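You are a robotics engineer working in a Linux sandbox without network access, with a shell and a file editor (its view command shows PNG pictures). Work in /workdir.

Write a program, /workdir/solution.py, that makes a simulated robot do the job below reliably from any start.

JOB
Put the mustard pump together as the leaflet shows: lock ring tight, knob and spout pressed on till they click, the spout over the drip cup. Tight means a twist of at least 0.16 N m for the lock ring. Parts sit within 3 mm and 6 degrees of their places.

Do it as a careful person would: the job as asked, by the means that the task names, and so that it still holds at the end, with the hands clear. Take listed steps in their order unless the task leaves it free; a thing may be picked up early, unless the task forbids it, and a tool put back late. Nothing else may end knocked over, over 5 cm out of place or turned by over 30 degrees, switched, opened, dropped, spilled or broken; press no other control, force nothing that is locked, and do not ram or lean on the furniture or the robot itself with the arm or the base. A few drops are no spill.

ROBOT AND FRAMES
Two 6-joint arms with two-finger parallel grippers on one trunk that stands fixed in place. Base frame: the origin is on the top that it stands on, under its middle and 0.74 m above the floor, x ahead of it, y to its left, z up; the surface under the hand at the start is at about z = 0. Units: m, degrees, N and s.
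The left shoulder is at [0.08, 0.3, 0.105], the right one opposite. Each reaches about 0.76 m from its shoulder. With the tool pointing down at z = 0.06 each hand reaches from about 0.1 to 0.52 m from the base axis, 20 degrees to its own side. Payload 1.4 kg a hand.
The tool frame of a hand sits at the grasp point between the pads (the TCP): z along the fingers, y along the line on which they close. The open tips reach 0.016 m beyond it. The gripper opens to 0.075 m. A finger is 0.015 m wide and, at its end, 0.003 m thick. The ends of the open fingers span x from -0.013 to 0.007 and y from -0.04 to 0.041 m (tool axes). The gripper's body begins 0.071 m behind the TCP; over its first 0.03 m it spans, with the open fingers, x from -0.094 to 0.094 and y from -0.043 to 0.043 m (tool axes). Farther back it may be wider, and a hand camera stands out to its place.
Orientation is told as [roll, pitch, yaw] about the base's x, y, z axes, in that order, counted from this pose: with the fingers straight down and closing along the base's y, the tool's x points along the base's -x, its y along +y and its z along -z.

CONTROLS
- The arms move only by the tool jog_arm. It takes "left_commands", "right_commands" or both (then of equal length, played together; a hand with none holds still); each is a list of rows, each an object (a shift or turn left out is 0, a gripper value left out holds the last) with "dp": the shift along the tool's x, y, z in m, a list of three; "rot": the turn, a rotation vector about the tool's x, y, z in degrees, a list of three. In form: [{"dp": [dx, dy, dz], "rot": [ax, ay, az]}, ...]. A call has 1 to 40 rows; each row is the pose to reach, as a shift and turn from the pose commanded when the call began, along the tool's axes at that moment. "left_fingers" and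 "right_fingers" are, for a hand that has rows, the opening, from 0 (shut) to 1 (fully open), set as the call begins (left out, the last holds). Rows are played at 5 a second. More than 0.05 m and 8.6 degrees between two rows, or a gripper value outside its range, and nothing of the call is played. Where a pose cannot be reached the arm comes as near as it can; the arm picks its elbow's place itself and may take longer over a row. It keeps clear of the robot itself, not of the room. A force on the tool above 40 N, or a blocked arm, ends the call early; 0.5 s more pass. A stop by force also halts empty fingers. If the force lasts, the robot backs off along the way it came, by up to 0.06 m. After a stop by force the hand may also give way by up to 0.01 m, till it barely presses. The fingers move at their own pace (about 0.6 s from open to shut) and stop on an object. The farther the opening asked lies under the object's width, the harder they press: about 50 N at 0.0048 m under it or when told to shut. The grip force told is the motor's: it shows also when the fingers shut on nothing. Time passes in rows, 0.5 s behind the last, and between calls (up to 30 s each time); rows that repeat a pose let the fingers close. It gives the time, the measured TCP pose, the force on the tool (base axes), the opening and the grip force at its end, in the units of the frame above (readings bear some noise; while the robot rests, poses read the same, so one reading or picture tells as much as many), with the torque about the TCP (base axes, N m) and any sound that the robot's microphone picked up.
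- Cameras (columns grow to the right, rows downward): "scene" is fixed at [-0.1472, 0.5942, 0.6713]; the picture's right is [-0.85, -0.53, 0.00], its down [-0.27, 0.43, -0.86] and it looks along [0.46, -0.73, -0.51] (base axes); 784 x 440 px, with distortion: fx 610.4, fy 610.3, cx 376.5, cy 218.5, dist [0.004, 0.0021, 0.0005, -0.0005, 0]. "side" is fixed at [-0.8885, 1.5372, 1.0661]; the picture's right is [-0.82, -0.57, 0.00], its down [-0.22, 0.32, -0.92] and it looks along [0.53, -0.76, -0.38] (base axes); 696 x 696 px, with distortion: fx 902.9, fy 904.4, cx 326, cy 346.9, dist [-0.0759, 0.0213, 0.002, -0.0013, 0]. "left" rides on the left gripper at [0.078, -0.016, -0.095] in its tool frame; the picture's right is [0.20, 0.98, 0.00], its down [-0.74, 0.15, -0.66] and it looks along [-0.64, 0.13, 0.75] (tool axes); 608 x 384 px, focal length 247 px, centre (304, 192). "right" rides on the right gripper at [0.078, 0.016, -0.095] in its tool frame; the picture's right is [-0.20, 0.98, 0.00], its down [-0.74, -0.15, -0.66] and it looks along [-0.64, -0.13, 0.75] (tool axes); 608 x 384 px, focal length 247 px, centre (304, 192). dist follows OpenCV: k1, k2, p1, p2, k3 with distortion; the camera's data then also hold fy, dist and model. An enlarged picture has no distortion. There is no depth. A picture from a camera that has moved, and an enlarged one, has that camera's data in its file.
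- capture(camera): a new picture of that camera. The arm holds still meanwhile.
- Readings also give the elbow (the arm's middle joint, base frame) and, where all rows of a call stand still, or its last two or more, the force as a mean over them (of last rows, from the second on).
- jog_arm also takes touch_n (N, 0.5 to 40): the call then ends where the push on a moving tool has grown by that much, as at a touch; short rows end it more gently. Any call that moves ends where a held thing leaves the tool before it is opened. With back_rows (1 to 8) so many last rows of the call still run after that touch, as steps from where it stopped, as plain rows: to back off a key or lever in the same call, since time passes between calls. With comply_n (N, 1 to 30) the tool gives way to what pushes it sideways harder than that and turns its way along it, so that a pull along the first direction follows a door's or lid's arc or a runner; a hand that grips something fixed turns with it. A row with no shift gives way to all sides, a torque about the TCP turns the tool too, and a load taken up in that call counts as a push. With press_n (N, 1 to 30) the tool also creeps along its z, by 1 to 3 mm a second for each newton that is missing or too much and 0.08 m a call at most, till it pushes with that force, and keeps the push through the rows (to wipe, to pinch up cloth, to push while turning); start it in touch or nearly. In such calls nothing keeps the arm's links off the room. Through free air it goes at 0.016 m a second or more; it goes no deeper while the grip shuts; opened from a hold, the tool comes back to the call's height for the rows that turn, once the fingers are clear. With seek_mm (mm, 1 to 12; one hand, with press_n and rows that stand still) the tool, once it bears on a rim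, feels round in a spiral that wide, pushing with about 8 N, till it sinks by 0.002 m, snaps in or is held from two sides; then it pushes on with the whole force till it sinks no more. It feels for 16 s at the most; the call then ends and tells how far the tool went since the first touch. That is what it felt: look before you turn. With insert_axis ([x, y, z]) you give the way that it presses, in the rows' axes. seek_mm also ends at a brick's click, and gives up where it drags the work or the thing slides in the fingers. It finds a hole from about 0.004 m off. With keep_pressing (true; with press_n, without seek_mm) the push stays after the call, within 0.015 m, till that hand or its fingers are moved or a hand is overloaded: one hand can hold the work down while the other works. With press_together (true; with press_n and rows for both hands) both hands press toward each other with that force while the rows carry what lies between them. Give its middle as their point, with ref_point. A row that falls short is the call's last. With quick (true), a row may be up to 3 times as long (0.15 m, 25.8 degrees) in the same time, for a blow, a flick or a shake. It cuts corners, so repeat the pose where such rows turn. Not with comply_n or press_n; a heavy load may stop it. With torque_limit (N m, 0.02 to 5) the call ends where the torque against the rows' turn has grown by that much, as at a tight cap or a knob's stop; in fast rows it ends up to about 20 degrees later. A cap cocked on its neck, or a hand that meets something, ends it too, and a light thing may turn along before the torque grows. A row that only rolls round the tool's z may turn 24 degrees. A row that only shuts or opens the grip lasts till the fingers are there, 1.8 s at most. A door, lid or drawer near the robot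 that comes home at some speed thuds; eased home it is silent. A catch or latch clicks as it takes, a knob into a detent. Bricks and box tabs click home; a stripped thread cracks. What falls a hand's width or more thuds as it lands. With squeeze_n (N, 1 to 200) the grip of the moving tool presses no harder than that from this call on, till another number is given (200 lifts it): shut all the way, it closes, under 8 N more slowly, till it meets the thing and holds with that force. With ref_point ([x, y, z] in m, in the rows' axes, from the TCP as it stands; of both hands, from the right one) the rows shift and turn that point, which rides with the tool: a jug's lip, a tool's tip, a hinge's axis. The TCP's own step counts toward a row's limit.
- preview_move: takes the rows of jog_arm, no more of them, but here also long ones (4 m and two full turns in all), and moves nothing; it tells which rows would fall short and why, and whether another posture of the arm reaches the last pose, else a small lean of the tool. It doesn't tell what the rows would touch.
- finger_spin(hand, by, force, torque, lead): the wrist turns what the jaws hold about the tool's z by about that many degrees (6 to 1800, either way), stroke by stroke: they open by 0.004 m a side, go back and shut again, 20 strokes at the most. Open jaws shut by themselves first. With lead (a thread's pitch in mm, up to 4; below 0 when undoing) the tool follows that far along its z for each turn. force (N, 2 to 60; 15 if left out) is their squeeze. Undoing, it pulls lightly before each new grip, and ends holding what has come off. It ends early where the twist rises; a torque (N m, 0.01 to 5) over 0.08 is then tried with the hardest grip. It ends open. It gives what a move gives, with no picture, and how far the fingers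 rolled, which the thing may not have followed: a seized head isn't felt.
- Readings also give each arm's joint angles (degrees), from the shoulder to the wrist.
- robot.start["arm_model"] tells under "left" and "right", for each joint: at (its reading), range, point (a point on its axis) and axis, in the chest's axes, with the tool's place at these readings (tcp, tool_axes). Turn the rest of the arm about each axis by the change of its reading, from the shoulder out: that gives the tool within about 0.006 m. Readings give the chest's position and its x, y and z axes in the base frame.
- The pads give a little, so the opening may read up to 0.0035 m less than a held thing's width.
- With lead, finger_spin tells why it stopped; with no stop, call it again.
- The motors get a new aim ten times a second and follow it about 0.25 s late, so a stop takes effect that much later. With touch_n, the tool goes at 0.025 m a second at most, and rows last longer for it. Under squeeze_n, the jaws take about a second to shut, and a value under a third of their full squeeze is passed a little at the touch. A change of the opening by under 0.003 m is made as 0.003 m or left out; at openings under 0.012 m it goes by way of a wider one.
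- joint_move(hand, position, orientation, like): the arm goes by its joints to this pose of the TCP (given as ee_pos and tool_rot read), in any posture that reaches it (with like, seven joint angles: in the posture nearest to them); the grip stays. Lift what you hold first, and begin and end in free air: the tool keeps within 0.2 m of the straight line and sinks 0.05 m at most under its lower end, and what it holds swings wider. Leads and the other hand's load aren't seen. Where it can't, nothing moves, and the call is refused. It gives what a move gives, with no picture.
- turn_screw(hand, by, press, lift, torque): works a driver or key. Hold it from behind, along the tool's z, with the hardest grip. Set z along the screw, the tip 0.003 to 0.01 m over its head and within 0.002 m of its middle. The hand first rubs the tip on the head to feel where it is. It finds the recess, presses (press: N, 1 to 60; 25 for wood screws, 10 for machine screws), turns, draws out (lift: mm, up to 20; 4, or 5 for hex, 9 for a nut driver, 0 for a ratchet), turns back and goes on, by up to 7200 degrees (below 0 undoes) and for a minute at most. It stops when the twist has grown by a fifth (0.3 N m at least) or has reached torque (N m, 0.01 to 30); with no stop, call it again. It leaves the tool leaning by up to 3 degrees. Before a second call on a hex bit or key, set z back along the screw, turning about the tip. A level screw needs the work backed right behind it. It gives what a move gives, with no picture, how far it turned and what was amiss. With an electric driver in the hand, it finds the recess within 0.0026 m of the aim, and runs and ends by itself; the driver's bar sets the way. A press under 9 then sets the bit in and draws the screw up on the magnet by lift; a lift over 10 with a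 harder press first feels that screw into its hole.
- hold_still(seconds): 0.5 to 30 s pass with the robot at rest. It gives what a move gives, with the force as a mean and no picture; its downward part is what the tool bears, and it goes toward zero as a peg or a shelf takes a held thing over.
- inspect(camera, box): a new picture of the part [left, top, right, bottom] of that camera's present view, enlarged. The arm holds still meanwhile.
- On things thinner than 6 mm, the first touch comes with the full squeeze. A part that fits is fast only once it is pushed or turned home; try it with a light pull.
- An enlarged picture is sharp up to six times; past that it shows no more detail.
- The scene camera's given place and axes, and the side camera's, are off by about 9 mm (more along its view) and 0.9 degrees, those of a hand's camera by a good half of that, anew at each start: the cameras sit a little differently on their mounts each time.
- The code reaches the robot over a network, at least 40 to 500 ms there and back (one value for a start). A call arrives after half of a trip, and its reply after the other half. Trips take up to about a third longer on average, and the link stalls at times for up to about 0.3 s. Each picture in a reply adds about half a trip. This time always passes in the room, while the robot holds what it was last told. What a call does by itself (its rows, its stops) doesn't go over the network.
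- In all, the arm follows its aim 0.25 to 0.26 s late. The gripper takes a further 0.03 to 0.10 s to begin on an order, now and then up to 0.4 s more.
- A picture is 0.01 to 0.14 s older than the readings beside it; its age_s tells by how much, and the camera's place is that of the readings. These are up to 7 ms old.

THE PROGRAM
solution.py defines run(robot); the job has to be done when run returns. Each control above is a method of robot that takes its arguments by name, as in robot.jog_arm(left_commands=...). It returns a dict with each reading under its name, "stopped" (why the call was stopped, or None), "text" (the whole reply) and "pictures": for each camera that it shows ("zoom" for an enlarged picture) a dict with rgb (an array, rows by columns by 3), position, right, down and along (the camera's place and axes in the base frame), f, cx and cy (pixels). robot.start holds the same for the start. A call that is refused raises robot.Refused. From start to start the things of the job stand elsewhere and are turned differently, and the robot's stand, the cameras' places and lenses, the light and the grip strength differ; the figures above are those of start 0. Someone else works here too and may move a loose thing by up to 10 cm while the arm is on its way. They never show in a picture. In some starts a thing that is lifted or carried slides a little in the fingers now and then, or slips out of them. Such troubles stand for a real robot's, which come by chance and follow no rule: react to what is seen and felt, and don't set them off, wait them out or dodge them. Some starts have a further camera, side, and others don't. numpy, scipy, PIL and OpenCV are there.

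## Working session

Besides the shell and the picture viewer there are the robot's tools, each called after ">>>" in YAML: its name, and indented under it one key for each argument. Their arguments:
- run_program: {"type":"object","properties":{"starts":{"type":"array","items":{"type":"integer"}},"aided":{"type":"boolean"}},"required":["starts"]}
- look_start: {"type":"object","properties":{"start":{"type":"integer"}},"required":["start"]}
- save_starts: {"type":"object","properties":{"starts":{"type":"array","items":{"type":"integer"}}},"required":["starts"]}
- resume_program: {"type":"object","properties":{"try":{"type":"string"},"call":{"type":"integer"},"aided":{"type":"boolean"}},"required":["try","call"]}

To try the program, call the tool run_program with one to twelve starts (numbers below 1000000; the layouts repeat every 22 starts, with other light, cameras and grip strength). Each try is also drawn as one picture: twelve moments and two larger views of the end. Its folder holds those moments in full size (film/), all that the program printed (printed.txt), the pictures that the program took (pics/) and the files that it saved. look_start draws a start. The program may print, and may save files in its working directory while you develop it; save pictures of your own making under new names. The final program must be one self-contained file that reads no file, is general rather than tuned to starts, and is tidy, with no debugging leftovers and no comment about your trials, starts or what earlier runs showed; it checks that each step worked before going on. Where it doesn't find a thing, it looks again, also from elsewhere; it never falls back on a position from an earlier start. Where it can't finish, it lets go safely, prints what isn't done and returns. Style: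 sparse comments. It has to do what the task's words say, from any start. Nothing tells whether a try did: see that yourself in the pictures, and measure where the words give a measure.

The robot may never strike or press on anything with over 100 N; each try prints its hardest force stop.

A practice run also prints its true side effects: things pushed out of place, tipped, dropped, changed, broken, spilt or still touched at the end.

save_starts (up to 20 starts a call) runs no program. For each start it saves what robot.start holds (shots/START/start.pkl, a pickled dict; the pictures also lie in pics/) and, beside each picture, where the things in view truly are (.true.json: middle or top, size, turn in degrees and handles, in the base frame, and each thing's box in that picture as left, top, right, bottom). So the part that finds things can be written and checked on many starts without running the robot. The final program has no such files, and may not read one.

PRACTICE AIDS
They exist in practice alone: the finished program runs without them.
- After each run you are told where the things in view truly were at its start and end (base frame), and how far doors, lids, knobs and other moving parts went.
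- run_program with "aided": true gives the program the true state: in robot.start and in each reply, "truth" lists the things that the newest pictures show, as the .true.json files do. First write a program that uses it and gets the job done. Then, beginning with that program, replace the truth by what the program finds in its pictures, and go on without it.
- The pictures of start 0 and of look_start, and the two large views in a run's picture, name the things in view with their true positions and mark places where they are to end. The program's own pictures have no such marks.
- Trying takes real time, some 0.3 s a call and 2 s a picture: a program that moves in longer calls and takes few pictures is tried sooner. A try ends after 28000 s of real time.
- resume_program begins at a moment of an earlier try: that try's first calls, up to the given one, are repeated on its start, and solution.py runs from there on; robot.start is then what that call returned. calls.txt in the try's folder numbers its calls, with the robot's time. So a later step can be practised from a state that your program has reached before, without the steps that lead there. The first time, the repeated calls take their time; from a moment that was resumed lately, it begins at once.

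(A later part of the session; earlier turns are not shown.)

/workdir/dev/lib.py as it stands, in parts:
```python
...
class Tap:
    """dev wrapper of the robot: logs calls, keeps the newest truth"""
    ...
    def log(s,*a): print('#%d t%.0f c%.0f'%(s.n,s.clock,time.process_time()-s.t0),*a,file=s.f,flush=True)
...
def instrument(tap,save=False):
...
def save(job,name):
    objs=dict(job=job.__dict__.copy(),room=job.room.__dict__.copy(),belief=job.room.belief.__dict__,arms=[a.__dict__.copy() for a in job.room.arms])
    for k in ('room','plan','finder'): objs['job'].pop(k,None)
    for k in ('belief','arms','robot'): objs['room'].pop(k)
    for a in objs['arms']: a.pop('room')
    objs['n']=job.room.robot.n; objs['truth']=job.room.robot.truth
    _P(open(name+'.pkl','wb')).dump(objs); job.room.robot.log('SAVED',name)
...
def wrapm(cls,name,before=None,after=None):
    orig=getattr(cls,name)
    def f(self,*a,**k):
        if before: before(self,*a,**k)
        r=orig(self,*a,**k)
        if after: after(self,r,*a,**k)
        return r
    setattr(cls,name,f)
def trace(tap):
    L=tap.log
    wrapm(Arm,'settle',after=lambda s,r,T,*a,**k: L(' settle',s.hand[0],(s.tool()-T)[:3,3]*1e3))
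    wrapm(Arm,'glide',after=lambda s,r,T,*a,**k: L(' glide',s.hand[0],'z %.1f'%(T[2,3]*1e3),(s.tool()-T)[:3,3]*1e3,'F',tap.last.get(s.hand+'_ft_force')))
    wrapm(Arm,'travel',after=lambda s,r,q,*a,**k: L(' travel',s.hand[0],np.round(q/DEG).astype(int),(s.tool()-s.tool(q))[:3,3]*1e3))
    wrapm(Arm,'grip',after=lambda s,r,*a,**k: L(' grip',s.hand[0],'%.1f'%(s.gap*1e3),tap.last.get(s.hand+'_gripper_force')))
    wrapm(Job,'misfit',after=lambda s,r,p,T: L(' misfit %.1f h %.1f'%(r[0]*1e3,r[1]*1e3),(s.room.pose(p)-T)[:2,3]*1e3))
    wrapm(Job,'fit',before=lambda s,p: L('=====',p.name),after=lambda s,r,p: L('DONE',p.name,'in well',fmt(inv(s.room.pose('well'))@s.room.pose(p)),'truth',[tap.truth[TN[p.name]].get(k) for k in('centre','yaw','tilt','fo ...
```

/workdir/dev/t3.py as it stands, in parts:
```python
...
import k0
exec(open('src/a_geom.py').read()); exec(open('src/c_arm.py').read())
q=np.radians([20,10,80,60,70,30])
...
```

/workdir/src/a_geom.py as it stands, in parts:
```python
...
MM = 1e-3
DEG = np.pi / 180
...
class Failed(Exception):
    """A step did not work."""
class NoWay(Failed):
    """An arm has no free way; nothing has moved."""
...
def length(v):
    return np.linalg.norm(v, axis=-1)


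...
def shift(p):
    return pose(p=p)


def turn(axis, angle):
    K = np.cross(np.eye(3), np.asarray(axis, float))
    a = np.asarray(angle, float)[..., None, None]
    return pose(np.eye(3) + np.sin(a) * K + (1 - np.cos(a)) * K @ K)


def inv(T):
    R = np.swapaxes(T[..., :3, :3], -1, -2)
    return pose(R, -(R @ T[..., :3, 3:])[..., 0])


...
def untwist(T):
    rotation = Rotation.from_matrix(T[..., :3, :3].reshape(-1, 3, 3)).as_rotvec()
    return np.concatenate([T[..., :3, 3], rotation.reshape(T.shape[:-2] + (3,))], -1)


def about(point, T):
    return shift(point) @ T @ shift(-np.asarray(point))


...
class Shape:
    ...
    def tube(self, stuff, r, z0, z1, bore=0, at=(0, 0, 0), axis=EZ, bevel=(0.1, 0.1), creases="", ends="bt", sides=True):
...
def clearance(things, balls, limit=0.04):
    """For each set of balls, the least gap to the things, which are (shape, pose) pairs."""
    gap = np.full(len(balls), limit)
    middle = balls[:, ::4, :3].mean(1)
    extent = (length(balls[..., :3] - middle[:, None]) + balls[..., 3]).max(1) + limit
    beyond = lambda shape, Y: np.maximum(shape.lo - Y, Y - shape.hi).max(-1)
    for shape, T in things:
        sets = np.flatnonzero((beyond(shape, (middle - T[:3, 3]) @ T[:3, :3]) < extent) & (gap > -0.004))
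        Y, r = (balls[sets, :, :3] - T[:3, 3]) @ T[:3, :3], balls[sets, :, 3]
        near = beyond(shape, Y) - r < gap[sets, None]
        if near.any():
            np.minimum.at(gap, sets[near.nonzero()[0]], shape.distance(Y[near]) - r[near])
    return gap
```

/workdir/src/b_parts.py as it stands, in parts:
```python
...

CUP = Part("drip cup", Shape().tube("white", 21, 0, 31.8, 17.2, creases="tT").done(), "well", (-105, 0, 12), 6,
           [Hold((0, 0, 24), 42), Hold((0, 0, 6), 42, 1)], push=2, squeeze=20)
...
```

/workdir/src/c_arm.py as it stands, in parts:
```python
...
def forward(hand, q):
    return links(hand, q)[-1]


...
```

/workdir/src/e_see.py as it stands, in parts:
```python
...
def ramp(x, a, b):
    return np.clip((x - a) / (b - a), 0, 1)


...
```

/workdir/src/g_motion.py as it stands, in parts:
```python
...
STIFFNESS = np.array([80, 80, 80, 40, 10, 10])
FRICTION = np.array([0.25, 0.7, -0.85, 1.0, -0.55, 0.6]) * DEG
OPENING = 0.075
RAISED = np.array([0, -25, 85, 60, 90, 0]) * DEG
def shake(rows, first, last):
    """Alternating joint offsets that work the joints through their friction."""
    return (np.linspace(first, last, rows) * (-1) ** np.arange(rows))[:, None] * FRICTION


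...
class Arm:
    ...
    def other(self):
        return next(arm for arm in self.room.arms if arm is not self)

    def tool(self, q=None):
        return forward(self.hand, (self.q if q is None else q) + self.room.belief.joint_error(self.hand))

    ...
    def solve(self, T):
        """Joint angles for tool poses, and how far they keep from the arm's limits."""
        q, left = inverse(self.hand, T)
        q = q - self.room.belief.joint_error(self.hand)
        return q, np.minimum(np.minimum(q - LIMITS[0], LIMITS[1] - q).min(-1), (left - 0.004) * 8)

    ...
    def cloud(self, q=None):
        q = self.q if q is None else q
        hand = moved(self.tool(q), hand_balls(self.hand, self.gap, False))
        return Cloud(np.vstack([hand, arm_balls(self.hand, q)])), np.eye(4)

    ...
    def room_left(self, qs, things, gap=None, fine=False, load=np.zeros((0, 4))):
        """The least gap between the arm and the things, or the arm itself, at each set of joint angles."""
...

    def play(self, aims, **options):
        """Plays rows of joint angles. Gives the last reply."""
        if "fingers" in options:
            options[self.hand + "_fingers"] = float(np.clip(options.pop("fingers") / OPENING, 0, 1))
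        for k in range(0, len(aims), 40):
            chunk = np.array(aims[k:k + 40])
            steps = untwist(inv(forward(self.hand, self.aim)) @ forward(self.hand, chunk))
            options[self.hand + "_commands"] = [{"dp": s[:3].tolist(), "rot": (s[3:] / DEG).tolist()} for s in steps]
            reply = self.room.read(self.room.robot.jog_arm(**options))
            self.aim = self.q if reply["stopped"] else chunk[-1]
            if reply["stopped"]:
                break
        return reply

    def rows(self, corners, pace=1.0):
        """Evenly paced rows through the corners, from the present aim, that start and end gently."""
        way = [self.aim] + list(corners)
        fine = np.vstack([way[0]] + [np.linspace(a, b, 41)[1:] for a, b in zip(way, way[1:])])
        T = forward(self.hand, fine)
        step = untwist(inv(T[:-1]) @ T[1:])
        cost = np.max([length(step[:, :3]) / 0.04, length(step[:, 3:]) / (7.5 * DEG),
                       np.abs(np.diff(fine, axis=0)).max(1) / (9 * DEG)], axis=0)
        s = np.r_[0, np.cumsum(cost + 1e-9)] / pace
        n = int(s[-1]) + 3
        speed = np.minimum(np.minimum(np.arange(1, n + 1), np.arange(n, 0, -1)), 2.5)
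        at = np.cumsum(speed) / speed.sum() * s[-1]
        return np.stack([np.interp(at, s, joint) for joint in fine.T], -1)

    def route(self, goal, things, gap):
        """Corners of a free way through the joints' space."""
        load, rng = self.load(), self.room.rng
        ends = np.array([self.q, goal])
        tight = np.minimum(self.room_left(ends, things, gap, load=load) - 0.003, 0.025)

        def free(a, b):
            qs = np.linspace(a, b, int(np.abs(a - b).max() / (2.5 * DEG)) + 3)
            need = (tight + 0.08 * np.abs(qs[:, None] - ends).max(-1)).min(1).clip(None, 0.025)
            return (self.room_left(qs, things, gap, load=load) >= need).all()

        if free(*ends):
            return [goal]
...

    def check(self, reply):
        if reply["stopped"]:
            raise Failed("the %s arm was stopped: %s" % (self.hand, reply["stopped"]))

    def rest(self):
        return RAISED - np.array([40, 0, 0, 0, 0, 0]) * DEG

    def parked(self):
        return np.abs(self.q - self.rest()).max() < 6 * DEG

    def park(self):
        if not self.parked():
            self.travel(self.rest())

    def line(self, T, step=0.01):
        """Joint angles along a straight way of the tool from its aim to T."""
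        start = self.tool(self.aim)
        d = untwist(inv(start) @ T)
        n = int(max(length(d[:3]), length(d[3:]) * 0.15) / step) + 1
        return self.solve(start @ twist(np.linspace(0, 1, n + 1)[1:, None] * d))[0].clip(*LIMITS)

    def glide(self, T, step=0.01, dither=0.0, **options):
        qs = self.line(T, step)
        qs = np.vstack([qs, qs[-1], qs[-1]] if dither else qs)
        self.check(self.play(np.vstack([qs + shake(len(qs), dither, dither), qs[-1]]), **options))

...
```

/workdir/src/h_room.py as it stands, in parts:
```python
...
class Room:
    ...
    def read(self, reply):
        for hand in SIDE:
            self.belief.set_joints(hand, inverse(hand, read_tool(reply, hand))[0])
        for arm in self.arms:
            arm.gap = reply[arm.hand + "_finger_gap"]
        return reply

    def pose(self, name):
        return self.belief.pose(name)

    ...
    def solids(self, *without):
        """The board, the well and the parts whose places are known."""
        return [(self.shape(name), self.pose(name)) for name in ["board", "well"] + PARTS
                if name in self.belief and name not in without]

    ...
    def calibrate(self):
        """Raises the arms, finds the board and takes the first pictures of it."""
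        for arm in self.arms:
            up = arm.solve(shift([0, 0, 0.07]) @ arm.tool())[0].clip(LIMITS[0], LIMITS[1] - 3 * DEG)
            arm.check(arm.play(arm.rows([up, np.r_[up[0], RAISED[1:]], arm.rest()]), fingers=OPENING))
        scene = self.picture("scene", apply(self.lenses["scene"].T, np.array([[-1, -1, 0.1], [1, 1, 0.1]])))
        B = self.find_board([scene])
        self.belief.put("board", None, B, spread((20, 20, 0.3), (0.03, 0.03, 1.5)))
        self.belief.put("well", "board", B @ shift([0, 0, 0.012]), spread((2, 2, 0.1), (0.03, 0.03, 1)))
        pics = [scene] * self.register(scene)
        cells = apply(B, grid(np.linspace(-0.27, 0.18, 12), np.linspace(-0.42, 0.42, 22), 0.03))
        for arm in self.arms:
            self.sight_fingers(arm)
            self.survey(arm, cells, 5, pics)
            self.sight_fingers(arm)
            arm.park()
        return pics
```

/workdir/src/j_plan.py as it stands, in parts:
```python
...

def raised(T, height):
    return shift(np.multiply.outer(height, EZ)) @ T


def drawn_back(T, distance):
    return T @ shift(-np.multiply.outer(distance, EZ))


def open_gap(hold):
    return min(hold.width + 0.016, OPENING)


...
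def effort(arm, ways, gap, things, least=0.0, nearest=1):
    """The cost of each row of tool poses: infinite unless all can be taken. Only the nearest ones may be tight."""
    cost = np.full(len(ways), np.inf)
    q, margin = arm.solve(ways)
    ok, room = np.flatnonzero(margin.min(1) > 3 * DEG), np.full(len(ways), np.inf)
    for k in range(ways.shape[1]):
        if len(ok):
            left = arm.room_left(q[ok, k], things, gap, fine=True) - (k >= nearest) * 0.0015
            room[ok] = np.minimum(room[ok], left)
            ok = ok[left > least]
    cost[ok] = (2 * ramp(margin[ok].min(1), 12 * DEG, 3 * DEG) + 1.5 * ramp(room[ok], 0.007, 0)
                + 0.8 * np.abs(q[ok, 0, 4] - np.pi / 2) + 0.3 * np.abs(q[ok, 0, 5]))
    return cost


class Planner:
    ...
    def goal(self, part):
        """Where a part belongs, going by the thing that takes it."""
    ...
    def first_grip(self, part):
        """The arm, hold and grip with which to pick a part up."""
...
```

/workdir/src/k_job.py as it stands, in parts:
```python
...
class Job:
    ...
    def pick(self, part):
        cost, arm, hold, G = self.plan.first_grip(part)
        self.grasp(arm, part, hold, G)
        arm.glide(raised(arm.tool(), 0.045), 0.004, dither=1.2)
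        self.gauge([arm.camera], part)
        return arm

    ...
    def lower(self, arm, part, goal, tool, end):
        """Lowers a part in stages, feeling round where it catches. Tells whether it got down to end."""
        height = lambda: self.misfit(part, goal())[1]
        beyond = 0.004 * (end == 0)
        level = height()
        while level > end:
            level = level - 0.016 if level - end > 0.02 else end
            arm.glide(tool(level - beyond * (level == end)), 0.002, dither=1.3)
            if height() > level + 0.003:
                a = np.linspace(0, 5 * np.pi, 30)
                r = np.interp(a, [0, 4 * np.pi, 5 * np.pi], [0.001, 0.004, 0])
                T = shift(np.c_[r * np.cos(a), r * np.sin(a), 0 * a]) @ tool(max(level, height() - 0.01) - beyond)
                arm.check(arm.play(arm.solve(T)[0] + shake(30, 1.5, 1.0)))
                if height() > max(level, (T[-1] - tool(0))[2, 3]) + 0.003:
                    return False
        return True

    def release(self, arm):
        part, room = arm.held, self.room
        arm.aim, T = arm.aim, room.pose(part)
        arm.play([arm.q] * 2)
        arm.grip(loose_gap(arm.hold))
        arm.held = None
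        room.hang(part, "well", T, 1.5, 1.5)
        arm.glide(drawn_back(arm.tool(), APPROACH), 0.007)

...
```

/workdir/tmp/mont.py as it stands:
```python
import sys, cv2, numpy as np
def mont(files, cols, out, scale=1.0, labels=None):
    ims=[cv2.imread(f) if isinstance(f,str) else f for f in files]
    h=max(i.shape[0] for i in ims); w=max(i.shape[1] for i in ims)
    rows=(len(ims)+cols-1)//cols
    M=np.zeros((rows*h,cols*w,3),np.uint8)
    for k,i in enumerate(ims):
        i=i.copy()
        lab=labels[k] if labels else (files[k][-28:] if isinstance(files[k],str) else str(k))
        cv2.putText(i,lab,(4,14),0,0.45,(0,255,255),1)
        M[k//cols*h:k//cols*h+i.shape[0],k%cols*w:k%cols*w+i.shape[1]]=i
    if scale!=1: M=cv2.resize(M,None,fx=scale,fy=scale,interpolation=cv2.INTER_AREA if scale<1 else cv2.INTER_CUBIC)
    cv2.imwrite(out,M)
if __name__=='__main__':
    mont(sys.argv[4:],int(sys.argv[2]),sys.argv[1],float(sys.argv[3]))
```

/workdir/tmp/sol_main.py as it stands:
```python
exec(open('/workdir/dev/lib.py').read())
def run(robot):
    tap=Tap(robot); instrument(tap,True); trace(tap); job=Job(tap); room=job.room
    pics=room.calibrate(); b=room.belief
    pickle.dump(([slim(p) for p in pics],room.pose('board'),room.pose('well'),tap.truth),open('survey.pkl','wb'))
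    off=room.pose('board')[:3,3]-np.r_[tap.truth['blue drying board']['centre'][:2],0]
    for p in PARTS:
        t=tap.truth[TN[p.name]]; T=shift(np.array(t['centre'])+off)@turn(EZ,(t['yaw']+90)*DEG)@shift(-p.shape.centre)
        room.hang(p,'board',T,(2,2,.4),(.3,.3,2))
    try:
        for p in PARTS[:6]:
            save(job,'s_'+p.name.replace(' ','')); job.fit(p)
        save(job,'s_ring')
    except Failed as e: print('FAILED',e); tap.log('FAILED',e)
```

```bash
cd /workdir; cp tmp/sol_main.py solution.py; python3 - <<'E'
s=open('src/g_motion.py').read()
s=s.replace('FRICTION = np.array([0.25, 0.7, -0.85, 1.0, -0.55, 0.6]) * DEG','FRICTION = np.array([0.25, 0.65, 0.85, 0.95, 0.5, 0.55]) * DEG')
s=s.replace('''(-1) ** np.arange(rows))[:, None] * FRICTION''','''(-1) ** np.arange(rows))[:, None] * FRICTION * [1, 1, -1, 1, -1, 1]''')
i=s.index('    def play('); j=s.index('    def check(')
s=s[:i]+'''    def play(self, aims, **options):
        """Plays rows of joint angles. Gives the last reply."""
        if "fingers" in options:
            options[self.hand + "_fingers"] = float(np.clip(options.pop("fingers") / OPENING, 0, 1))
        way = np.vstack([self.aim, aims])
        pieces = (self.strides(way) * 0.73).astype(int) + 1
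        aims = np.vstack([np.linspace(a, b, n + 1)[1:] for a, b, n in zip(way, way[1:], pieces)])
        for chunk in np.array_split(aims, (len(aims) + 39) // 40):
            steps = untwist(inv(forward(self.hand, self.aim)) @ forward(self.hand, chunk))
            options[self.hand + "_commands"] = [{"dp": s[:3].tolist(), "rot": (s[3:] / DEG).tolist()} for s in steps]
            reply = self.room.read(self.room.robot.jog_arm(**options))
            self.aim = self.q if reply["stopped"] else chunk[-1]
            if reply["stopped"]:
                raise Failed("the %s arm was stopped: %s" % (self.hand, reply["stopped"]))
        return reply

    def follow(self, qs, dwell=2, extra=0, **options):
        """Plays a way with each joint led by its friction, and comes to rest at its end."""
        qs, at, lead, leads = np.vstack([qs, [qs[-1]] * dwell]), self.q, np.zeros(6), []
        for q in np.vstack([qs[1:], qs[-1]]):
            moving = np.abs(q - at) > 0.1 * DEG
            lead, at = np.where(moving, np.sign(q - at) * FRICTION, lead), np.where(moving, q, at)
            leads.append(lead)
        return self.play(np.vstack([qs + leads + extra, qs[-1]]), **options)

    def strides(self, qs):
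        """The steps between joint angles, in rows at full pace."""
        T = forward(self.hand, qs)
        step = untwist(inv(T[:-1]) @ T[1:])
        return np.max([length(step[:, :3]) / 0.035, length(step[:, 3:]) / (6 * DEG),
                       np.abs(np.diff(qs, axis=0)).max(1) / (8 * DEG)], axis=0)

    def rows(self, corners, pace=1.0, things=()):
        """Rows through the corners that start and end gently and go slowly close to the things."""
        way = [self.aim] + list(corners)
        fine = np.vstack([way[0]] + [np.linspace(a, b, 41)[1:] for a, b in zip(way, way[1:])])
        care = np.interp(self.room_left(fine[1:], things, load=self.load()), [0.005, 0.03], [3.5, 1])
        s = np.r_[0, np.cumsum(self.strides(fine) * care + 1e-9)] / pace
        n = int(s[-1]) + 3
        speed = np.minimum(np.minimum(np.arange(1, n + 1), np.arange(n, 0, -1)), 2.5)
        at = np.cumsum(speed) / speed.sum() * s[-1]
        return np.stack([np.interp(at, s, joint) for joint in fine.T], -1)

    def route(self, goal, things, gap):
        """Corners of a free way through the joints' space."""
        load, rng = self.load(), self.room.rng
        ends = np.array([self.q, goal])
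        tight = np.minimum(self.room_left(ends, things, gap, load=load) - 0.002, 0.025)

        def free(a, b):
            qs = np.linspace(a, b, int(np.abs(a - b).max() / (2 * DEG)) + 3)
            away = length(self.tool(qs)[:, None, :3, 3] - self.tool(ends)[:, :3, 3])
            need = (tight + 0.2 * (away - 0.04).clip(0) * (away / 0.15).clip(0, 1)).min(1).clip(None, 0.025)
            return (self.room_left(qs, things, gap, load=load) >= need).all()

        if free(*ends):
            return [goal]
        for count in (40, 120, 300):
            nodes = ends[0] + rng.choice([0, 0, 0.3, 0.5, 0.7, 1, 1], (count, 1)) * (ends[1] - ends[0])
            nodes[:, 1:4] += rng.uniform(0, 1, (count, 1)) ** 1.5 * (RAISED - nodes)[:, 1:4]
            nodes += rng.normal(size=nodes.shape) * rng.uniform(0, count / 8 * DEG, (count, 1))
            off, T = rng.uniform(0, 0.13, (3, count // 2)), self.tool(ends)[np.arange(count // 2) % 2]
            off[1:] *= rng.random(off[1:].shape) < 0.5
            aside = shift(0.3 * off[2, :, None] * rng.normal(size=(count // 2, 3)))
            nodes = np.vstack([nodes, self.solve(aside @ raised(drawn_back(T, off[1]), off[0]))[0]])
            nodes = nodes.clip(LIMITS[0] + 3 * DEG, LIMITS[1] - 3 * DEG)
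            nodes = np.vstack([ends, nodes[self.room_left(nodes, things, gap, load=load) > tight.min()]])
            W = cdist(nodes * [1, 1, 1, 0.7, 0.5, 0.4], nodes * [1, 1, 1, 0.7, 0.5, 0.4]) + 0.2
            W[0, 1] = W[1, 0] = 0
            checked = set()
            for _ in range(4 * count):
                before, way = shortest_path(W, "D", return_predecessors=True, indices=1)[1], [0]
                if before[0] < 0:
                    break
                while way[-1] != 1:
                    way.append(before[way[-1]])
                for a, b in sorted(zip(way, way[1:]), key=min):
                    if (a, b) not in checked and not free(nodes[a], nodes[b]):
                        W[a, b] = W[b, a] = 0
                        break
                    checked.add((a, b))
                else:
                    return list(nodes[way[1:]])
        return None

    def travel(self, goal, fingers=None):
        """Goes to joint angles round whatever is in the way. An empty hand may open or close meanwhile."""
        gap = self.gap if fingers is None else max(self.gap, fingers)
        if np.abs(goal - self.q).max() < 0.5 * DEG and abs(self.gap - (fingers or self.gap)) < 3 * MM:
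            return
        things = lambda: self.room.things(self.held) + [self.other.cloud()]
        corners = self.route(goal, things(), gap)
        if corners is None and self.other.held is None and not self.other.parked():
            self.other.park()
            corners = self.route(goal, things(), gap)
        if corners is None:
            raise NoWay("no free way for the %s arm" % self.hand)
        self.follow(self.rows(corners, 0.8 if self.held else 1.0, things()), 4, **({} if fingers is None else {"fingers": fingers}))
        self.learn(0.7)

    def learn(self, share):
        """Takes a share of the tool's miss as the lasting offset between aim and arm."""
        self.aim = self.aim + share * (self.q - self.aim)

'''+s[s.index('    def rest('):]
i=s.index('    def glide(')
s=s[:i]+'''    def glide(self, T, step=0.01, **options):
        self.follow(self.line(T, step), **options)

    def settle(self, T, within=1.0 * MM, tries=3, step=0.008, point=np.zeros(3)):
        """Brings the tool to rest at T. Gives how far a point of it is off."""
        for _ in range(tries):
            self.glide(T, step)
            self.learn(0.5)
            off = length((self.tool() - T)[:3] @ np.r_[point, 1])
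            if off < within:
                break
        return off

    def grip(self, gap, squeeze=200):
        self.play([self.aim] * 5, fingers=gap, squeeze_n=squeeze)
'''
open('src/g_motion.py','w').write(s)

s=open('src/j_plan.py').read()
i=s.index('def raised('); j=s.index('def open_gap')
blk=s[i:j]; s=s[:i]+s[j:]; open('src/j_plan.py','w').write(s)
s=open('src/a_geom.py').read()
s=s.replace('def about(',blk+'def about(').replace('(gap > -0.004)','(gap > -0.015)')
open('src/a_geom.py','w').write(s)
s=open('src/h_room.py').read()
s=s.replace('arm.check(arm.play(arm.rows([up, np.r_[up[0], RAISED[1:]], arm.rest()]), fingers=OPENING))','arm.follow(arm.rows([up, np.r_[up[0], RAISED[1:]], arm.rest()]), fingers=OPENING)')
open('src/h_room.py','w').write(s)
s=open('src/k_job.py').read()
s=s.replace(', dither=1.2','').replace(', dither=1.3','').replace('arm.check(arm.play(arm.solve(T)[0] + shake(30, 1.5, 1.0)))','arm.follow(arm.solve(T)[0])')
s=s.replace('''        arm.aim, T = arm.aim, room.pose(part)
        arm.play([arm.q] * 2)
''','''        T = room.pose(part)
        arm.play([arm.q])
''')
open('src/k_job.py','w').write(s)
s=open('src/b_parts.py').read()
s=s.replace('tube("white", 21, 0, 31.8, 17.2','tube("white", 21, 1.2, 31.8, 17.2')
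open('src/b_parts.py','w').write(s)
E
cat > tmp/lg.sh <<'E'
#!/bin/bash
# lg.sh RUN [from-pattern] : compact log
f=$(ls -d /workdir/runs/$1*|tail -1)/log.txt
awk -v p="${2:-=====}" 'index($0,p){f=1} f' $f | sed 's/  */ /g; s/\[ /[/g; s/ \]/]/g; s/ score / /; s/ moved / /; s/ deg$//' | cut -d' ' -f1,4- | cut -c1-${W:-220}
E
chmod +x tmp/lg.sh; python3 -c "exec(open('/workdir/dev/lib.py').read())"
```

```text
(no output)
```

>>> run_program:
  starts: [8]
  aided: true

```text
start 8: the program ran to its end; ended at 159 s after 79 calls; force stops 0; side effects: none; picture: runs/017_start8/film.png
truly, at the start (base frame, m): drip cup middle [0.5, -0.253, 0.028], turned 50.0 degrees; pump lid middle [0.474, 0.06, 0.029], turned 174.0 degrees; pump barrel middle [0.244, -0.065, 0.076], turned -144.0 degrees; valve ball middle [0.29, -0.32, 0.03], turned 90.0 degrees; pump spring middle [0.39, -0.08, 0.057], turned -90.0 degrees; pump plunger middle [0.506, -0.386, 0.052], turned 144.0 degrees; lock ring middle [0.24, -0.385, 0.024], turned 164.0 degrees; pump knob middle [0.467, -0.467, 0.028], turned -142.0 degrees; pump spout middle [0.361, -0.442, 0.021], turned -105.0 degrees; red napkin middle [0.481, 0.276, 0.018], its own corners [[0.499, 0.269, 0.008], [0.533, 0.195, 0.01], [0.459, 0.161, 0.001], [0.379, 0.378, 0.001]], 33% lying open; blue peg tin middle [0.27, 0.34, 0.015], turned -90.0 degrees; clothes peg middle [0.26, 0.245, 0.006], turned -90.0 degrees; mustard well middle [0.34, -0.207, 0.077], turned -89.0 degrees; blue drying board middle [0.375, -0.205, 0.019], turned -90.0 degrees; green fry carton middle [0.37, 0.54, 0.012], turned -90.0 degrees; yellow t-shirt middle [0.341, -0.682, 0.032], its own corners (two of the hem, then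 the upper outer ends) [[0.345, -0.761, 0.001], [0.337, -0.689, 0.001], [0.439, -0.633, 0.001], [0.264, -0.737, 0.001]], the middle of its top edge [0.363, -0.598, 0.005], 21% lying open
truly, at the end (base frame, m): drip cup middle [0.271, -0.208, 0.04], turned -13.0 degrees; pump lid middle [0.474, 0.06, 0.029], turned 174.0 degrees; pump barrel middle [0.244, -0.065, 0.076], turned -144.0 degrees; valve ball middle [0.29, -0.32, 0.03], turned 90.0 degrees; pump spring middle [0.39, -0.08, 0.057], turned -90.0 degrees; pump plunger middle [0.506, -0.386, 0.052], turned 144.0 degrees; lock ring middle [0.24, -0.385, 0.024], turned 164.0 degrees; pump knob middle [0.467, -0.467, 0.028], turned -143.0 degrees; pump spout middle [0.361, -0.442, 0.021], turned -105.0 degrees; mustard well middle [0.34, -0.207, 0.077], turned -89.0 degrees; blue drying board middle [0.375, -0.205, 0.019], turned -90.0 degrees; red napkin middle [0.481, 0.276, 0.018], its own corners [[0.499, 0.269, 0.008], [0.533, 0.195, 0.01], [0.459, 0.161, 0.001], [0.379, 0.378, 0.001]], 33% lying open; pump leaflet middle [0.649, -0.239, 0.133], turned -90.0 degrees; clothes peg middle [0.26, 0.245, 0.006], turned -90.0 degrees; blue peg tin middle [0.27, 0.34, 0.015], turned -90.0 degrees
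truly, parts that move: pizza box lid flap turns from 90 (shut) to 0 (open) degrees: 0 at the start, 0 to 0 on the way, 0 at the end
FAILED the grip missed the lid
```

```bash
cd /workdir; tmp/lg.sh 017 '#40 '; cd runs/017_start8; python3 ../../tmp/mont.py ../../tmp/m.jpg 3 0.7 $(ls o*_lid.jpg | tail -5) $(ls o*_dripcup.jpg | tail -4)
```

```text
#40 glide r z 44.1 [0.27 0.67 -1.65] F [-0.6, -0.5, -0.2]
#40 settle r [0.27 0.67 -1.65]
#41 obs right drip cup 0.67 n 184 [0.34 -0.56 0.04] 0.0
#42 grip r 41.1 16.2
#43 glide r z 87.4 [-2.66 0.46 -8.91] F [2.2, -1.1, 0.2]
#44 obs right drip cup 0.78 n 147 [0.17 0.08 0.08] 0.1
#46 travel r [28 -35 145 35 100 16] [-2.65 0.35 -3.18]
#47 travel l [92 18 104 23 135 -10] [0.17 0.47 2.77]
#48 obs right well 0.47 n 232 [2.09 -1.92 0.96] 0.5
#48 obs right drip cup 0.70 n 150 [-1.53 -0.3 -1.15] 1.3
#49 obs left well 0.47 n 226 [0.36 -0.88 5.3] 0.9
#49 obs left drip cup 0.69 n 102 [0.72 0.57 0.6] 0.1
#50 obs scene well 0.60 n 196 [-0.02 -0.77 -0.59] 0.1
#50 obs scene drip cup 0.71 n 108 [0.09 0.27 -0.55] 0.2
#51 glide r z 67.7 [-0.08 1.22 0.49] F [-0.7, 1.2, -0.7]
#52 glide r z 67.7 [0.35 1.16 1.31] F [0.2, -0.3, -0.5]
#53 glide r z 67.7 [0.39 0.31 -0.43] F [0.8, 1.3, -0.3]
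#53 settle r [0.39 0.31 -0.43]
#54 obs right well 0.53 n 215 [1.1 -0.25 1.14] 0.2
#54 obs right drip cup 0.67 n 149 [-0.25 -0.08 0.02] 0.1
#55 obs left well 0.49 n 215 [0.05 -0.17 -0.17] 0.1
#55 obs left drip cup 0.61 n 103 [0.37 0.23 0.4] 0.0
#55 misfit 0.9 h 11.0 [-0.91 0.22]
#55 misfit 0.9 h 11.0 [-0.91 0.22]
#56 glide r z 51.7 [0.36 0.33 3.84] F [-0.2, 0.3, 5.2]
#56 misfit 0.6 h -0.2 [0.35 0.44]
#58 grip r 53.0 0.2
#59 glide r z 96.0 [0.81 -0.91 -0.39] F [1.0, 0.2, -1.7]
#60 obs right well 0.58 n 213 [0.08 0.39 -0.01] 0.1
#60 obs right drip cup 0.93 n 151 [-0.97 -0.12 -0.01] 0.3
#61 obs left well 0.55 n 199 [-0.98 -0.42 -0.12] 0.5
#61 obs left drip cup 0.94 n 153 [0.88 0.18 0.2] 0.1
#62 obs scene well 0.61 n 193 [0.34 -0.82 -0.63] 0.3
#62 obs scene drip cup 0.83 n 162 [0.45 0.41 -0.06] 0.3
#62 DONE drip cup in well [-104.6 0.4 11.6] yaw 70.0 lean 0.5 truth [[0.271, -0.208, 0.04], -13.0, 0, [0.024, 0.056]] [[0.34, -0.207, 0.077], -89.0]
#62 SAVED s_lid
#62 ===== lid
#64 travel r [59 55 53 69 135 -94] [-0.66 -58.31 55.87]
#65 obs right board 0.78 n 144 [-1.44 0.54 -0.29] 0.3
#65 obs right well 0.95 n 44 [-0.06 -0.16 -0.04] 0.0
#66 obs right lid 0.70 n 274 [-2.06 1.14 -0.55] 0.3
#67 obs scene lid 0.64 n 358 [0.54 -0.73 -0.72] 0.2
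#68 glide r z 62.2 [-13.17 -51.93 75.2] F [-4.0, -10.7, -2.2]
#68 settle r [-13.17 -51.93 75.2]
#69 obs right lid 0.68 n 274 [-0.01 -0.02 -0.12] 0.1
#70 glide r z 44.5 [-29.12 -44.17 92.99] F [-5.0, -9.7, -2.0]
#71 glide r z 44.5 [-29.13 -44.07 93.09] F [-3.7, -9.8, -1.6]
#71 settle r [-29.13 -44.07 93.09]
#72 obs right lid 0.68 n 274 [0.02 0.01 0.] 0.0
#73 glide r z 44.5 [-29.26 -43.91 92.97] F [-4.4, -9.7, -2.3]
#74 glide r z 44.5 [-29.37 -43.71 92.97] F [-4.8, -8.9, -3.1]
#74 settle r [-29.37 -43.71 92.97]
#75 obs right lid 0.72 n 274 [-0.45 0.04 -0.41] 0.1
#76 glide r z 44.5 [-29.37 -43.57 93.15] F [-3.8, -10.2, -2.3]
#77 glide r z 44.5 [-29.37 -43.47 93.16] F [-3.5, -8.8, -2.8]
#77 settle r [-29.37 -43.47 93.16]
#78 obs right lid 0.71 n 274 [-0.35 0.17 -0.22] 0.1
#79 grip r 0.0 41.7
#79 FAILED the grip missed the lid
```

View /workdir/tmp/m.jpg

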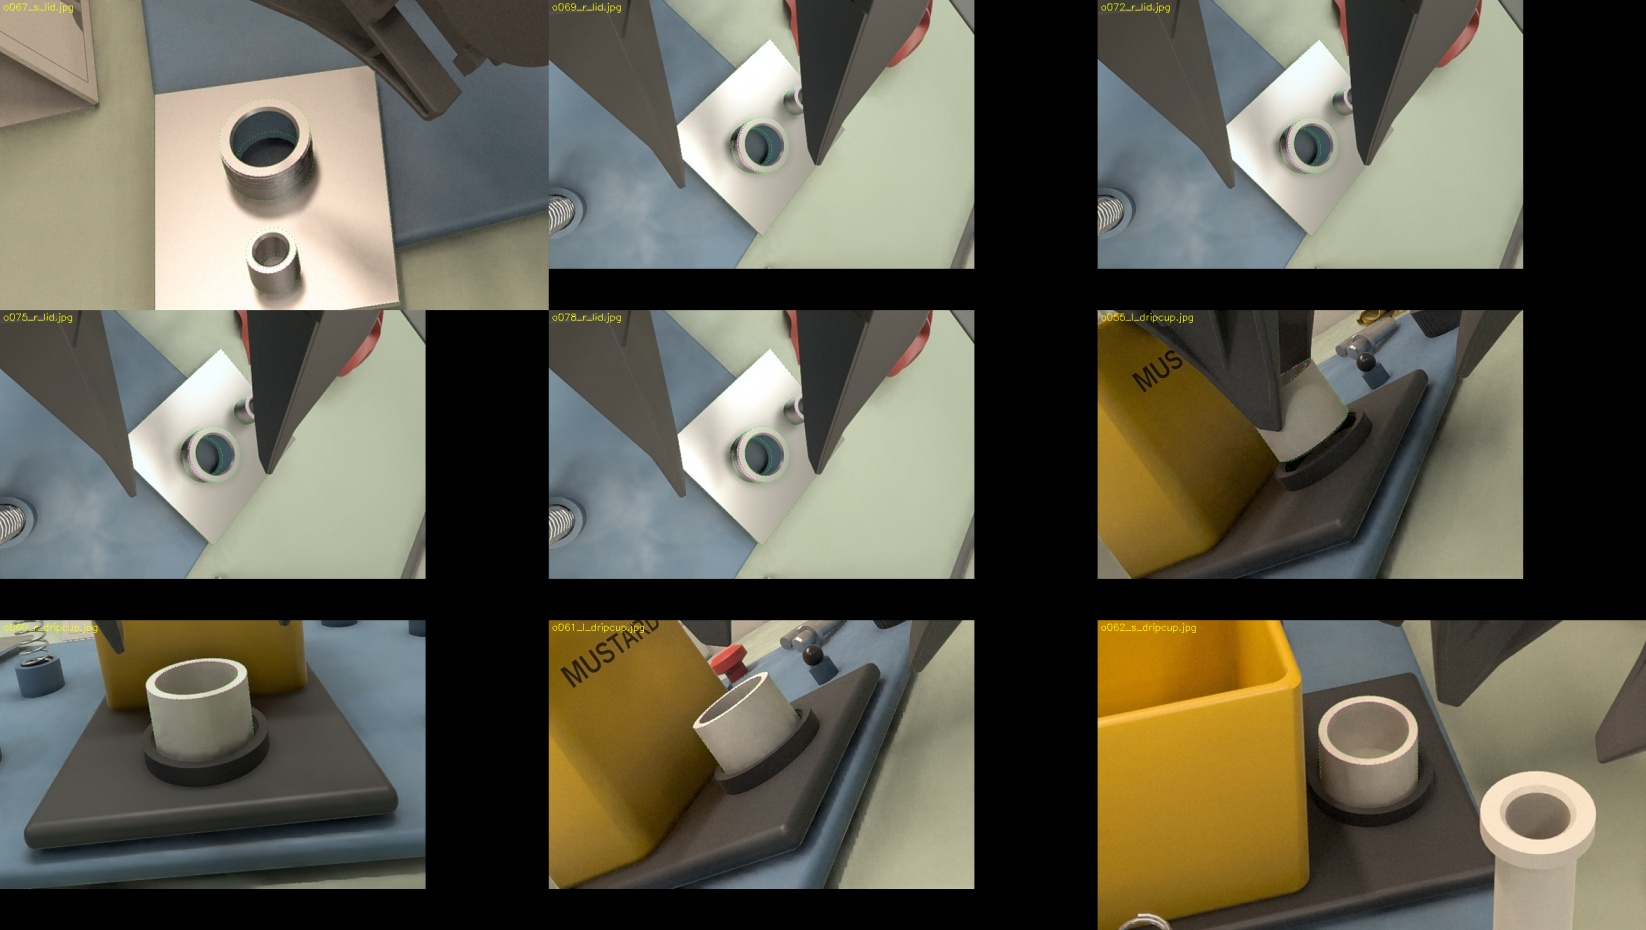

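```bash
cd /workdir/runs/017_start8; ls film pics | tr '\n' ' ' | cut -c1-900; echo; sed -n 60,66p calls.txt; python3 ../../tmp/mont.py ../../tmp/m.jpg 2 0.9 $(ls film/* | tail -2)
```

```text
film: 00_0s.png 01_10s.png 02_22s.png 03_36s.png 04_50s.png 05_71s.png 06_77s.png 07_91s.png 08_103s.png 09_125s.png 10_147s.png 11_159s.png  pics: 000_left.json 000_left.png 000_right.json 000_right.png 000_scene.json 000_scene.png 000_side.json 000_side.png 004_zoom.json 004_zoom.png 005_zoom.json 005_zoom.png 009_left.json 009_left.png 012_left.json 012_left.png 015_left.json 015_left.png 017_left.json 017_left.png 020_left.json 020_left.png 021_zoom.json 021_zoom.png 024_zoom.json 024_zoom.png 027_right.json 027_right.png 029_right.json 029_right.png 032_right.json 032_right.png 035_right.json 035_right.png 038_right.json 038_right.png 039_zoom.json 039_zoom.png 044_right.json 044_right.png 045_zoom.json 045_zoom.png 046_zoom.json 046_zoom.png 048_zoom.json 048_zoom.png 052_zoom.json 052_zoom.png 055_zoom.json 055_zoom.png 059_zoom.json 059_zoom.png 065_zoom.json 065_zoom.png 066_zoo

60 138.8 s inspect
61 139.0 s inspect
62 139.3 s inspect
63 147.2 s jog_arm
64 150.2 s jog_arm
65 150.2 s capture
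66 150.4 s inspect
```

View /workdir/tmp/m.jpg

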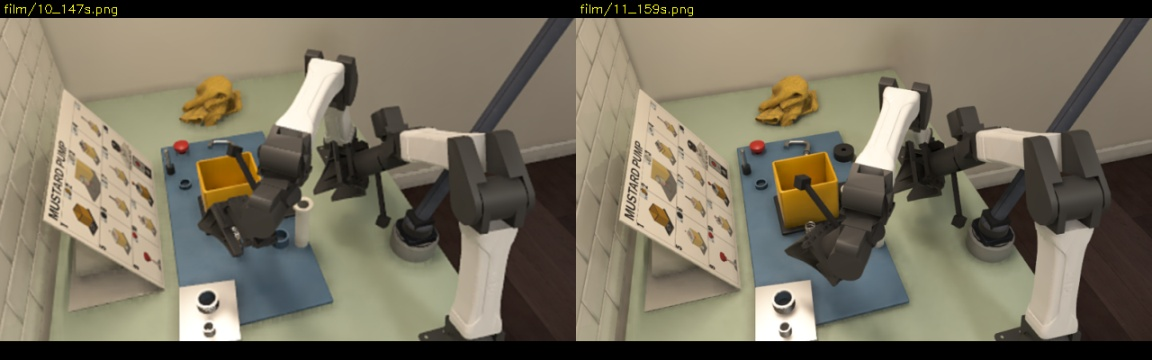

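```bash
cd /workdir; cp solution.py tmp/sol_main.py; cat > solution.py <<'E'
exec(open('/workdir/dev/lib.py').read())
def run(robot):
    tap=Tap(robot); job=load('/workdir/runs/017_start8/s_lid.pkl',tap); room=job.room; L,R=room.arms
    def preview(arm,qs):
        st=untwist(inv(forward(arm.hand,arm.aim))@forward(arm.hand,np.array(qs)))
        return robot.preview_move(**{arm.hand+'_commands':[{'dp':s[:3].tolist(),'rot':(s[3:]/DEG).tolist()} for s in st]})['text'][:420]
    cost,arm,hold,G=job.plan.first_grip(LID); q=R.solve(drawn_back(room.pose(LID)@G,APPROACH))[0]
    c=R.route(q,room.things()+[L.cloud()],.06); rows=R.rows(c)
    print(len(c),len(rows),np.round(R.room_left(rows,[L.cloud()])*1e3)); print(preview(R,rows[:40]))
    L.park(); R.park()
    for name,tl,tr in (('facing',75,75),('vee',40,40)):
        X=np.array([.22,0,.3])
        TL=shift(X)@turn(EZ,-75*DEG)@turn(EY,-tl*DEG)@DOWN; TR=shift(X)@turn(EZ,75*DEG)@turn(EY,-tr*DEG)@DOWN@turn(EZ,(80*DEG)*(tl>50))
        print(name,L.solve(TL)[1]/DEG,R.solve(drawn_back(TR,.08))[1]/DEG)
        try:
            L.travel(L.solve(TL)[0],.03); R.travel(R.solve(drawn_back(TR,.11))[0],.06)
            for d in (.08,.06,.045,.03,.018):
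                T=drawn_back(TR,d); left=R.room_left(R.solve(T)[0][None],L.solids(),fine=True)[0]
                if left<.004: break
                r=R.follow(R.line(T)); print(d,round(left*1e3),(R.tool()-T)[:3,3]*1e3,r['right_ft_force'],r['text'][:100] if length((R.tool()-T)[:3,3])>.008 else '')
            R.glide(drawn_back(TR,.11)); R.park()
        except Failed as e: print(e)
E
```

```text
(no output)
```

>>> resume_program:
  try: "017_start8"
  call: 62
  aided: true

```text
start 8: the program ran to its end; ended at 197 s after 14 calls; force stops 0; side effects: none; picture: runs/018_start8/film.png
truly, at the start (base frame, m): drip cup middle [0.5, -0.253, 0.028], turned 50.0 degrees; pump lid middle [0.474, 0.06, 0.029], turned 174.0 degrees; pump barrel middle [0.244, -0.065, 0.076], turned -144.0 degrees; valve ball middle [0.29, -0.32, 0.03], turned 90.0 degrees; pump spring middle [0.39, -0.08, 0.057], turned -90.0 degrees; pump plunger middle [0.506, -0.386, 0.052], turned 144.0 degrees; lock ring middle [0.24, -0.385, 0.024], turned 164.0 degrees; pump knob middle [0.467, -0.467, 0.028], turned -142.0 degrees; pump spout middle [0.361, -0.442, 0.021], turned -105.0 degrees; red napkin middle [0.481, 0.276, 0.018], its own corners [[0.499, 0.269, 0.008], [0.533, 0.195, 0.01], [0.459, 0.161, 0.001], [0.379, 0.378, 0.001]], 33% lying open; blue peg tin middle [0.27, 0.34, 0.015], turned -90.0 degrees; clothes peg middle [0.26, 0.245, 0.006], turned -90.0 degrees; mustard well middle [0.34, -0.207, 0.077], turned -89.0 degrees; blue drying board middle [0.375, -0.205, 0.019], turned -90.0 degrees; green fry carton middle [0.37, 0.54, 0.012], turned -90.0 degrees; yellow t-shirt middle [0.341, -0.682, 0.032], its own corners (two of the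 hem, then the upper outer ends) [[0.345, -0.761, 0.001], [0.337, -0.689, 0.001], [0.439, -0.633, 0.001], [0.264, -0.737, 0.001]], the middle of its top edge [0.363, -0.598, 0.005], 21% lying open
truly, at the end (base frame, m): drip cup middle [0.271, -0.208, 0.04], turned -13.0 degrees; pump lid middle [0.474, 0.06, 0.029], turned 174.0 degrees; pump barrel middle [0.244, -0.065, 0.076], turned -144.0 degrees; valve ball middle [0.29, -0.32, 0.03], turned 90.0 degrees; pump spring middle [0.39, -0.08, 0.057], turned -90.0 degrees; pump plunger middle [0.506, -0.386, 0.052], turned 144.0 degrees; lock ring middle [0.24, -0.385, 0.024], turned 164.0 degrees; pump knob middle [0.467, -0.467, 0.028], turned -143.0 degrees; pump spout middle [0.361, -0.442, 0.021], turned -105.0 degrees; mustard well middle [0.34, -0.207, 0.077], turned -89.0 degrees; yellow t-shirt middle [0.341, -0.682, 0.032], its own corners (two of the hem, then the upper outer ends) [[0.345, -0.761, 0.001], [0.337, -0.689, 0.001], [0.439, -0.633, 0.001], [0.264, -0.737, 0.001]], the middle of its top edge [0.363, -0.598, 0.005], 21% lying open; clothes peg middle [0.26, 0.245, 0.006], turned -90.0 degrees; blue drying board middle [0.375, -0.205, 0.019], turned -90.0 degrees
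truly, parts that move: pizza box lid flap turns from 90 (shut) to 0 (open) degrees: 0 at the start, 0 to 0 on the way, 0 at the end
2 28 [ 32.  37.  40.  40.  40.  40.  40.  40.  40.  40.  40.  40.  40.  37.  31.  26.  21.  16.  13.  10.   7.   0. -10. -19. -28. -35. -41. -46.]
right hand would fall short: row 24, 25, 26, 27, 28 (row 24: the arm would meet the other arm; short by 0.009 m and 3.0 degrees; no clear posture reaches the last pose from here; it does with the tool turned by [9.0, -5.0, 11.0] degrees about the base axes)
facing 56.388450085238695 39.04155064384285
0.08 40 [-0.58 -0.02  0.45] [0.8, -1.8, -1.3] 
0.06 25 [ 0.16 -0.46 -0.87] [1.5, 0.0, 2.5] 
0.045 13 [-0.51 -0.28 -1.97] [-0.1, -1.0, -1.7] 
vee 16.19360240209309 -5.734665508233718
```

```bash
cd /workdir; python3 - <<'E'
s=open('src/g_motion.py').read()
s=s.replace('''        corners = self.route(goal, things(), gap)
        if corners is None and self''','''        apart = self.room_left(goal[None], [self.other.cloud()], gap, load=self.load())[0] > 0.015
        corners = self.route(goal, things(), gap) if apart else None
        if corners is None and self''')
s=s.replace('''        self.learn(0.7)
''','''        if length((self.tool() - self.tool(goal))[:3, 3]) > 0.03:
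            raise Failed("the %s arm fell short" % self.hand)
        self.learn(0.7)
''')
s=s.replace('''        if free(*ends):
''','''        if tight[1] < -0.015:
            return None
        if free(*ends):
''')
open('src/g_motion.py','w').write(s)
s=open('src/j_plan.py').read()
s=s.replace('''+ 0.3 * np.abs(q[ok, 0, 5]))''','''+ 0.3 * np.abs(q[ok, 0, 5]) + ramp(q[ok, 0, 0], 25 * DEG, 75 * DEG))''')
open('src/j_plan.py','w').write(s)
s=open('dev/lib.py').read()
s=s.replace("    wrapm(Arm,'glide',after=lambda s,r,T,*a,**k: L(","    wrapm(Arm,'glide',after=lambda s,r,T,*a,**k: sys._getframe(2).f_code.co_name!='settle' and L(")
open('dev/lib.py','w').write(s)
E
cat > solution.py <<'E'
exec(open('/workdir/dev/lib.py').read())
def run(robot):
    tap=Tap(robot); instrument(tap,True); trace(tap); job=load('/workdir/runs/017_start8/s_lid.pkl',tap); room=job.room
    try:
        for p in PARTS[1:6]:
            save(job,'s_'+p.name.replace(' ','')); job.fit(p)
        save(job,'s_ring')
    except Failed as e: print('FAILED',e); tap.log('FAILED',e)
E
```

```text
(no output)
```

>>> resume_program:
  try: "017_start8"
  call: 62
  aided: true

```text
start 8: the program ran to its end; ended at 387 s after 151 calls; force stops 0; side effects: pump barrel is still touched; picture: runs/019_start8/film.png
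truly, at the start (base frame, m): drip cup middle [0.5, -0.253, 0.028], turned 50.0 degrees; pump lid middle [0.474, 0.06, 0.029], turned 174.0 degrees; pump barrel middle [0.244, -0.065, 0.076], turned -144.0 degrees; valve ball middle [0.29, -0.32, 0.03], turned 90.0 degrees; pump spring middle [0.39, -0.08, 0.057], turned -90.0 degrees; pump plunger middle [0.506, -0.386, 0.052], turned 144.0 degrees; lock ring middle [0.24, -0.385, 0.024], turned 164.0 degrees; pump knob middle [0.467, -0.467, 0.028], turned -142.0 degrees; pump spout middle [0.361, -0.442, 0.021], turned -105.0 degrees; red napkin middle [0.481, 0.276, 0.018], its own corners [[0.499, 0.269, 0.008], [0.533, 0.195, 0.01], [0.459, 0.161, 0.001], [0.379, 0.378, 0.001]], 33% lying open; blue peg tin middle [0.27, 0.34, 0.015], turned -90.0 degrees; clothes peg middle [0.26, 0.245, 0.006], turned -90.0 degrees; mustard well middle [0.34, -0.207, 0.077], turned -89.0 degrees; blue drying board middle [0.375, -0.205, 0.019], turned -90.0 degrees; green fry carton middle [0.37, 0.54, 0.012], turned -90.0 degrees; yellow t-shirt middle [0.341, -0.682, 0.032], its own corners (two of the hem, then the upper outer ends) [[0.345, -0.761, 0.001], [0.337, -0.689, 0.001], [0.439, -0.633, 0.001], [0.264, -0.737, 0.001]], the middle of its top edge [0.363, -0.598, 0.005], 21% lying open
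truly, at the end (base frame, m): drip cup middle [0.271, -0.208, 0.04], turned -13.0 degrees; pump lid middle [0.376, -0.207, 0.151], turned -89.0 degrees; pump barrel middle [0.404, -0.204, 0.251], turned 176.0 degrees; valve ball middle [0.29, -0.32, 0.03], turned 90.0 degrees; pump spring middle [0.39, -0.08, 0.057], turned -90.0 degrees; pump plunger middle [0.506, -0.386, 0.052], turned 144.0 degrees; lock ring middle [0.24, -0.385, 0.024], turned 164.0 degrees; pump knob middle [0.467, -0.467, 0.028], turned -143.0 degrees; pump spout middle [0.361, -0.442, 0.021], turned -105.0 degrees; mustard well middle [0.34, -0.207, 0.077], turned -89.0 degrees; blue drying board middle [0.375, -0.205, 0.019], turned -90.0 degrees; pump leaflet middle [0.649, -0.239, 0.133], turned -90.0 degrees; clothes peg middle [0.26, 0.245, 0.006], turned -90.0 degrees; red napkin middle [0.481, 0.276, 0.018], its own corners [[0.499, 0.269, 0.008], [0.533, 0.195, 0.01], [0.459, 0.161, 0.001], [0.379, 0.378, 0.001]], 33% lying open
truly, parts that move: pizza box lid flap turns from 90 (shut) to 0 (open) degrees: 0 at the start, 0 to 0 on the way, 0 at the end
FAILED the barrel does not go in
```

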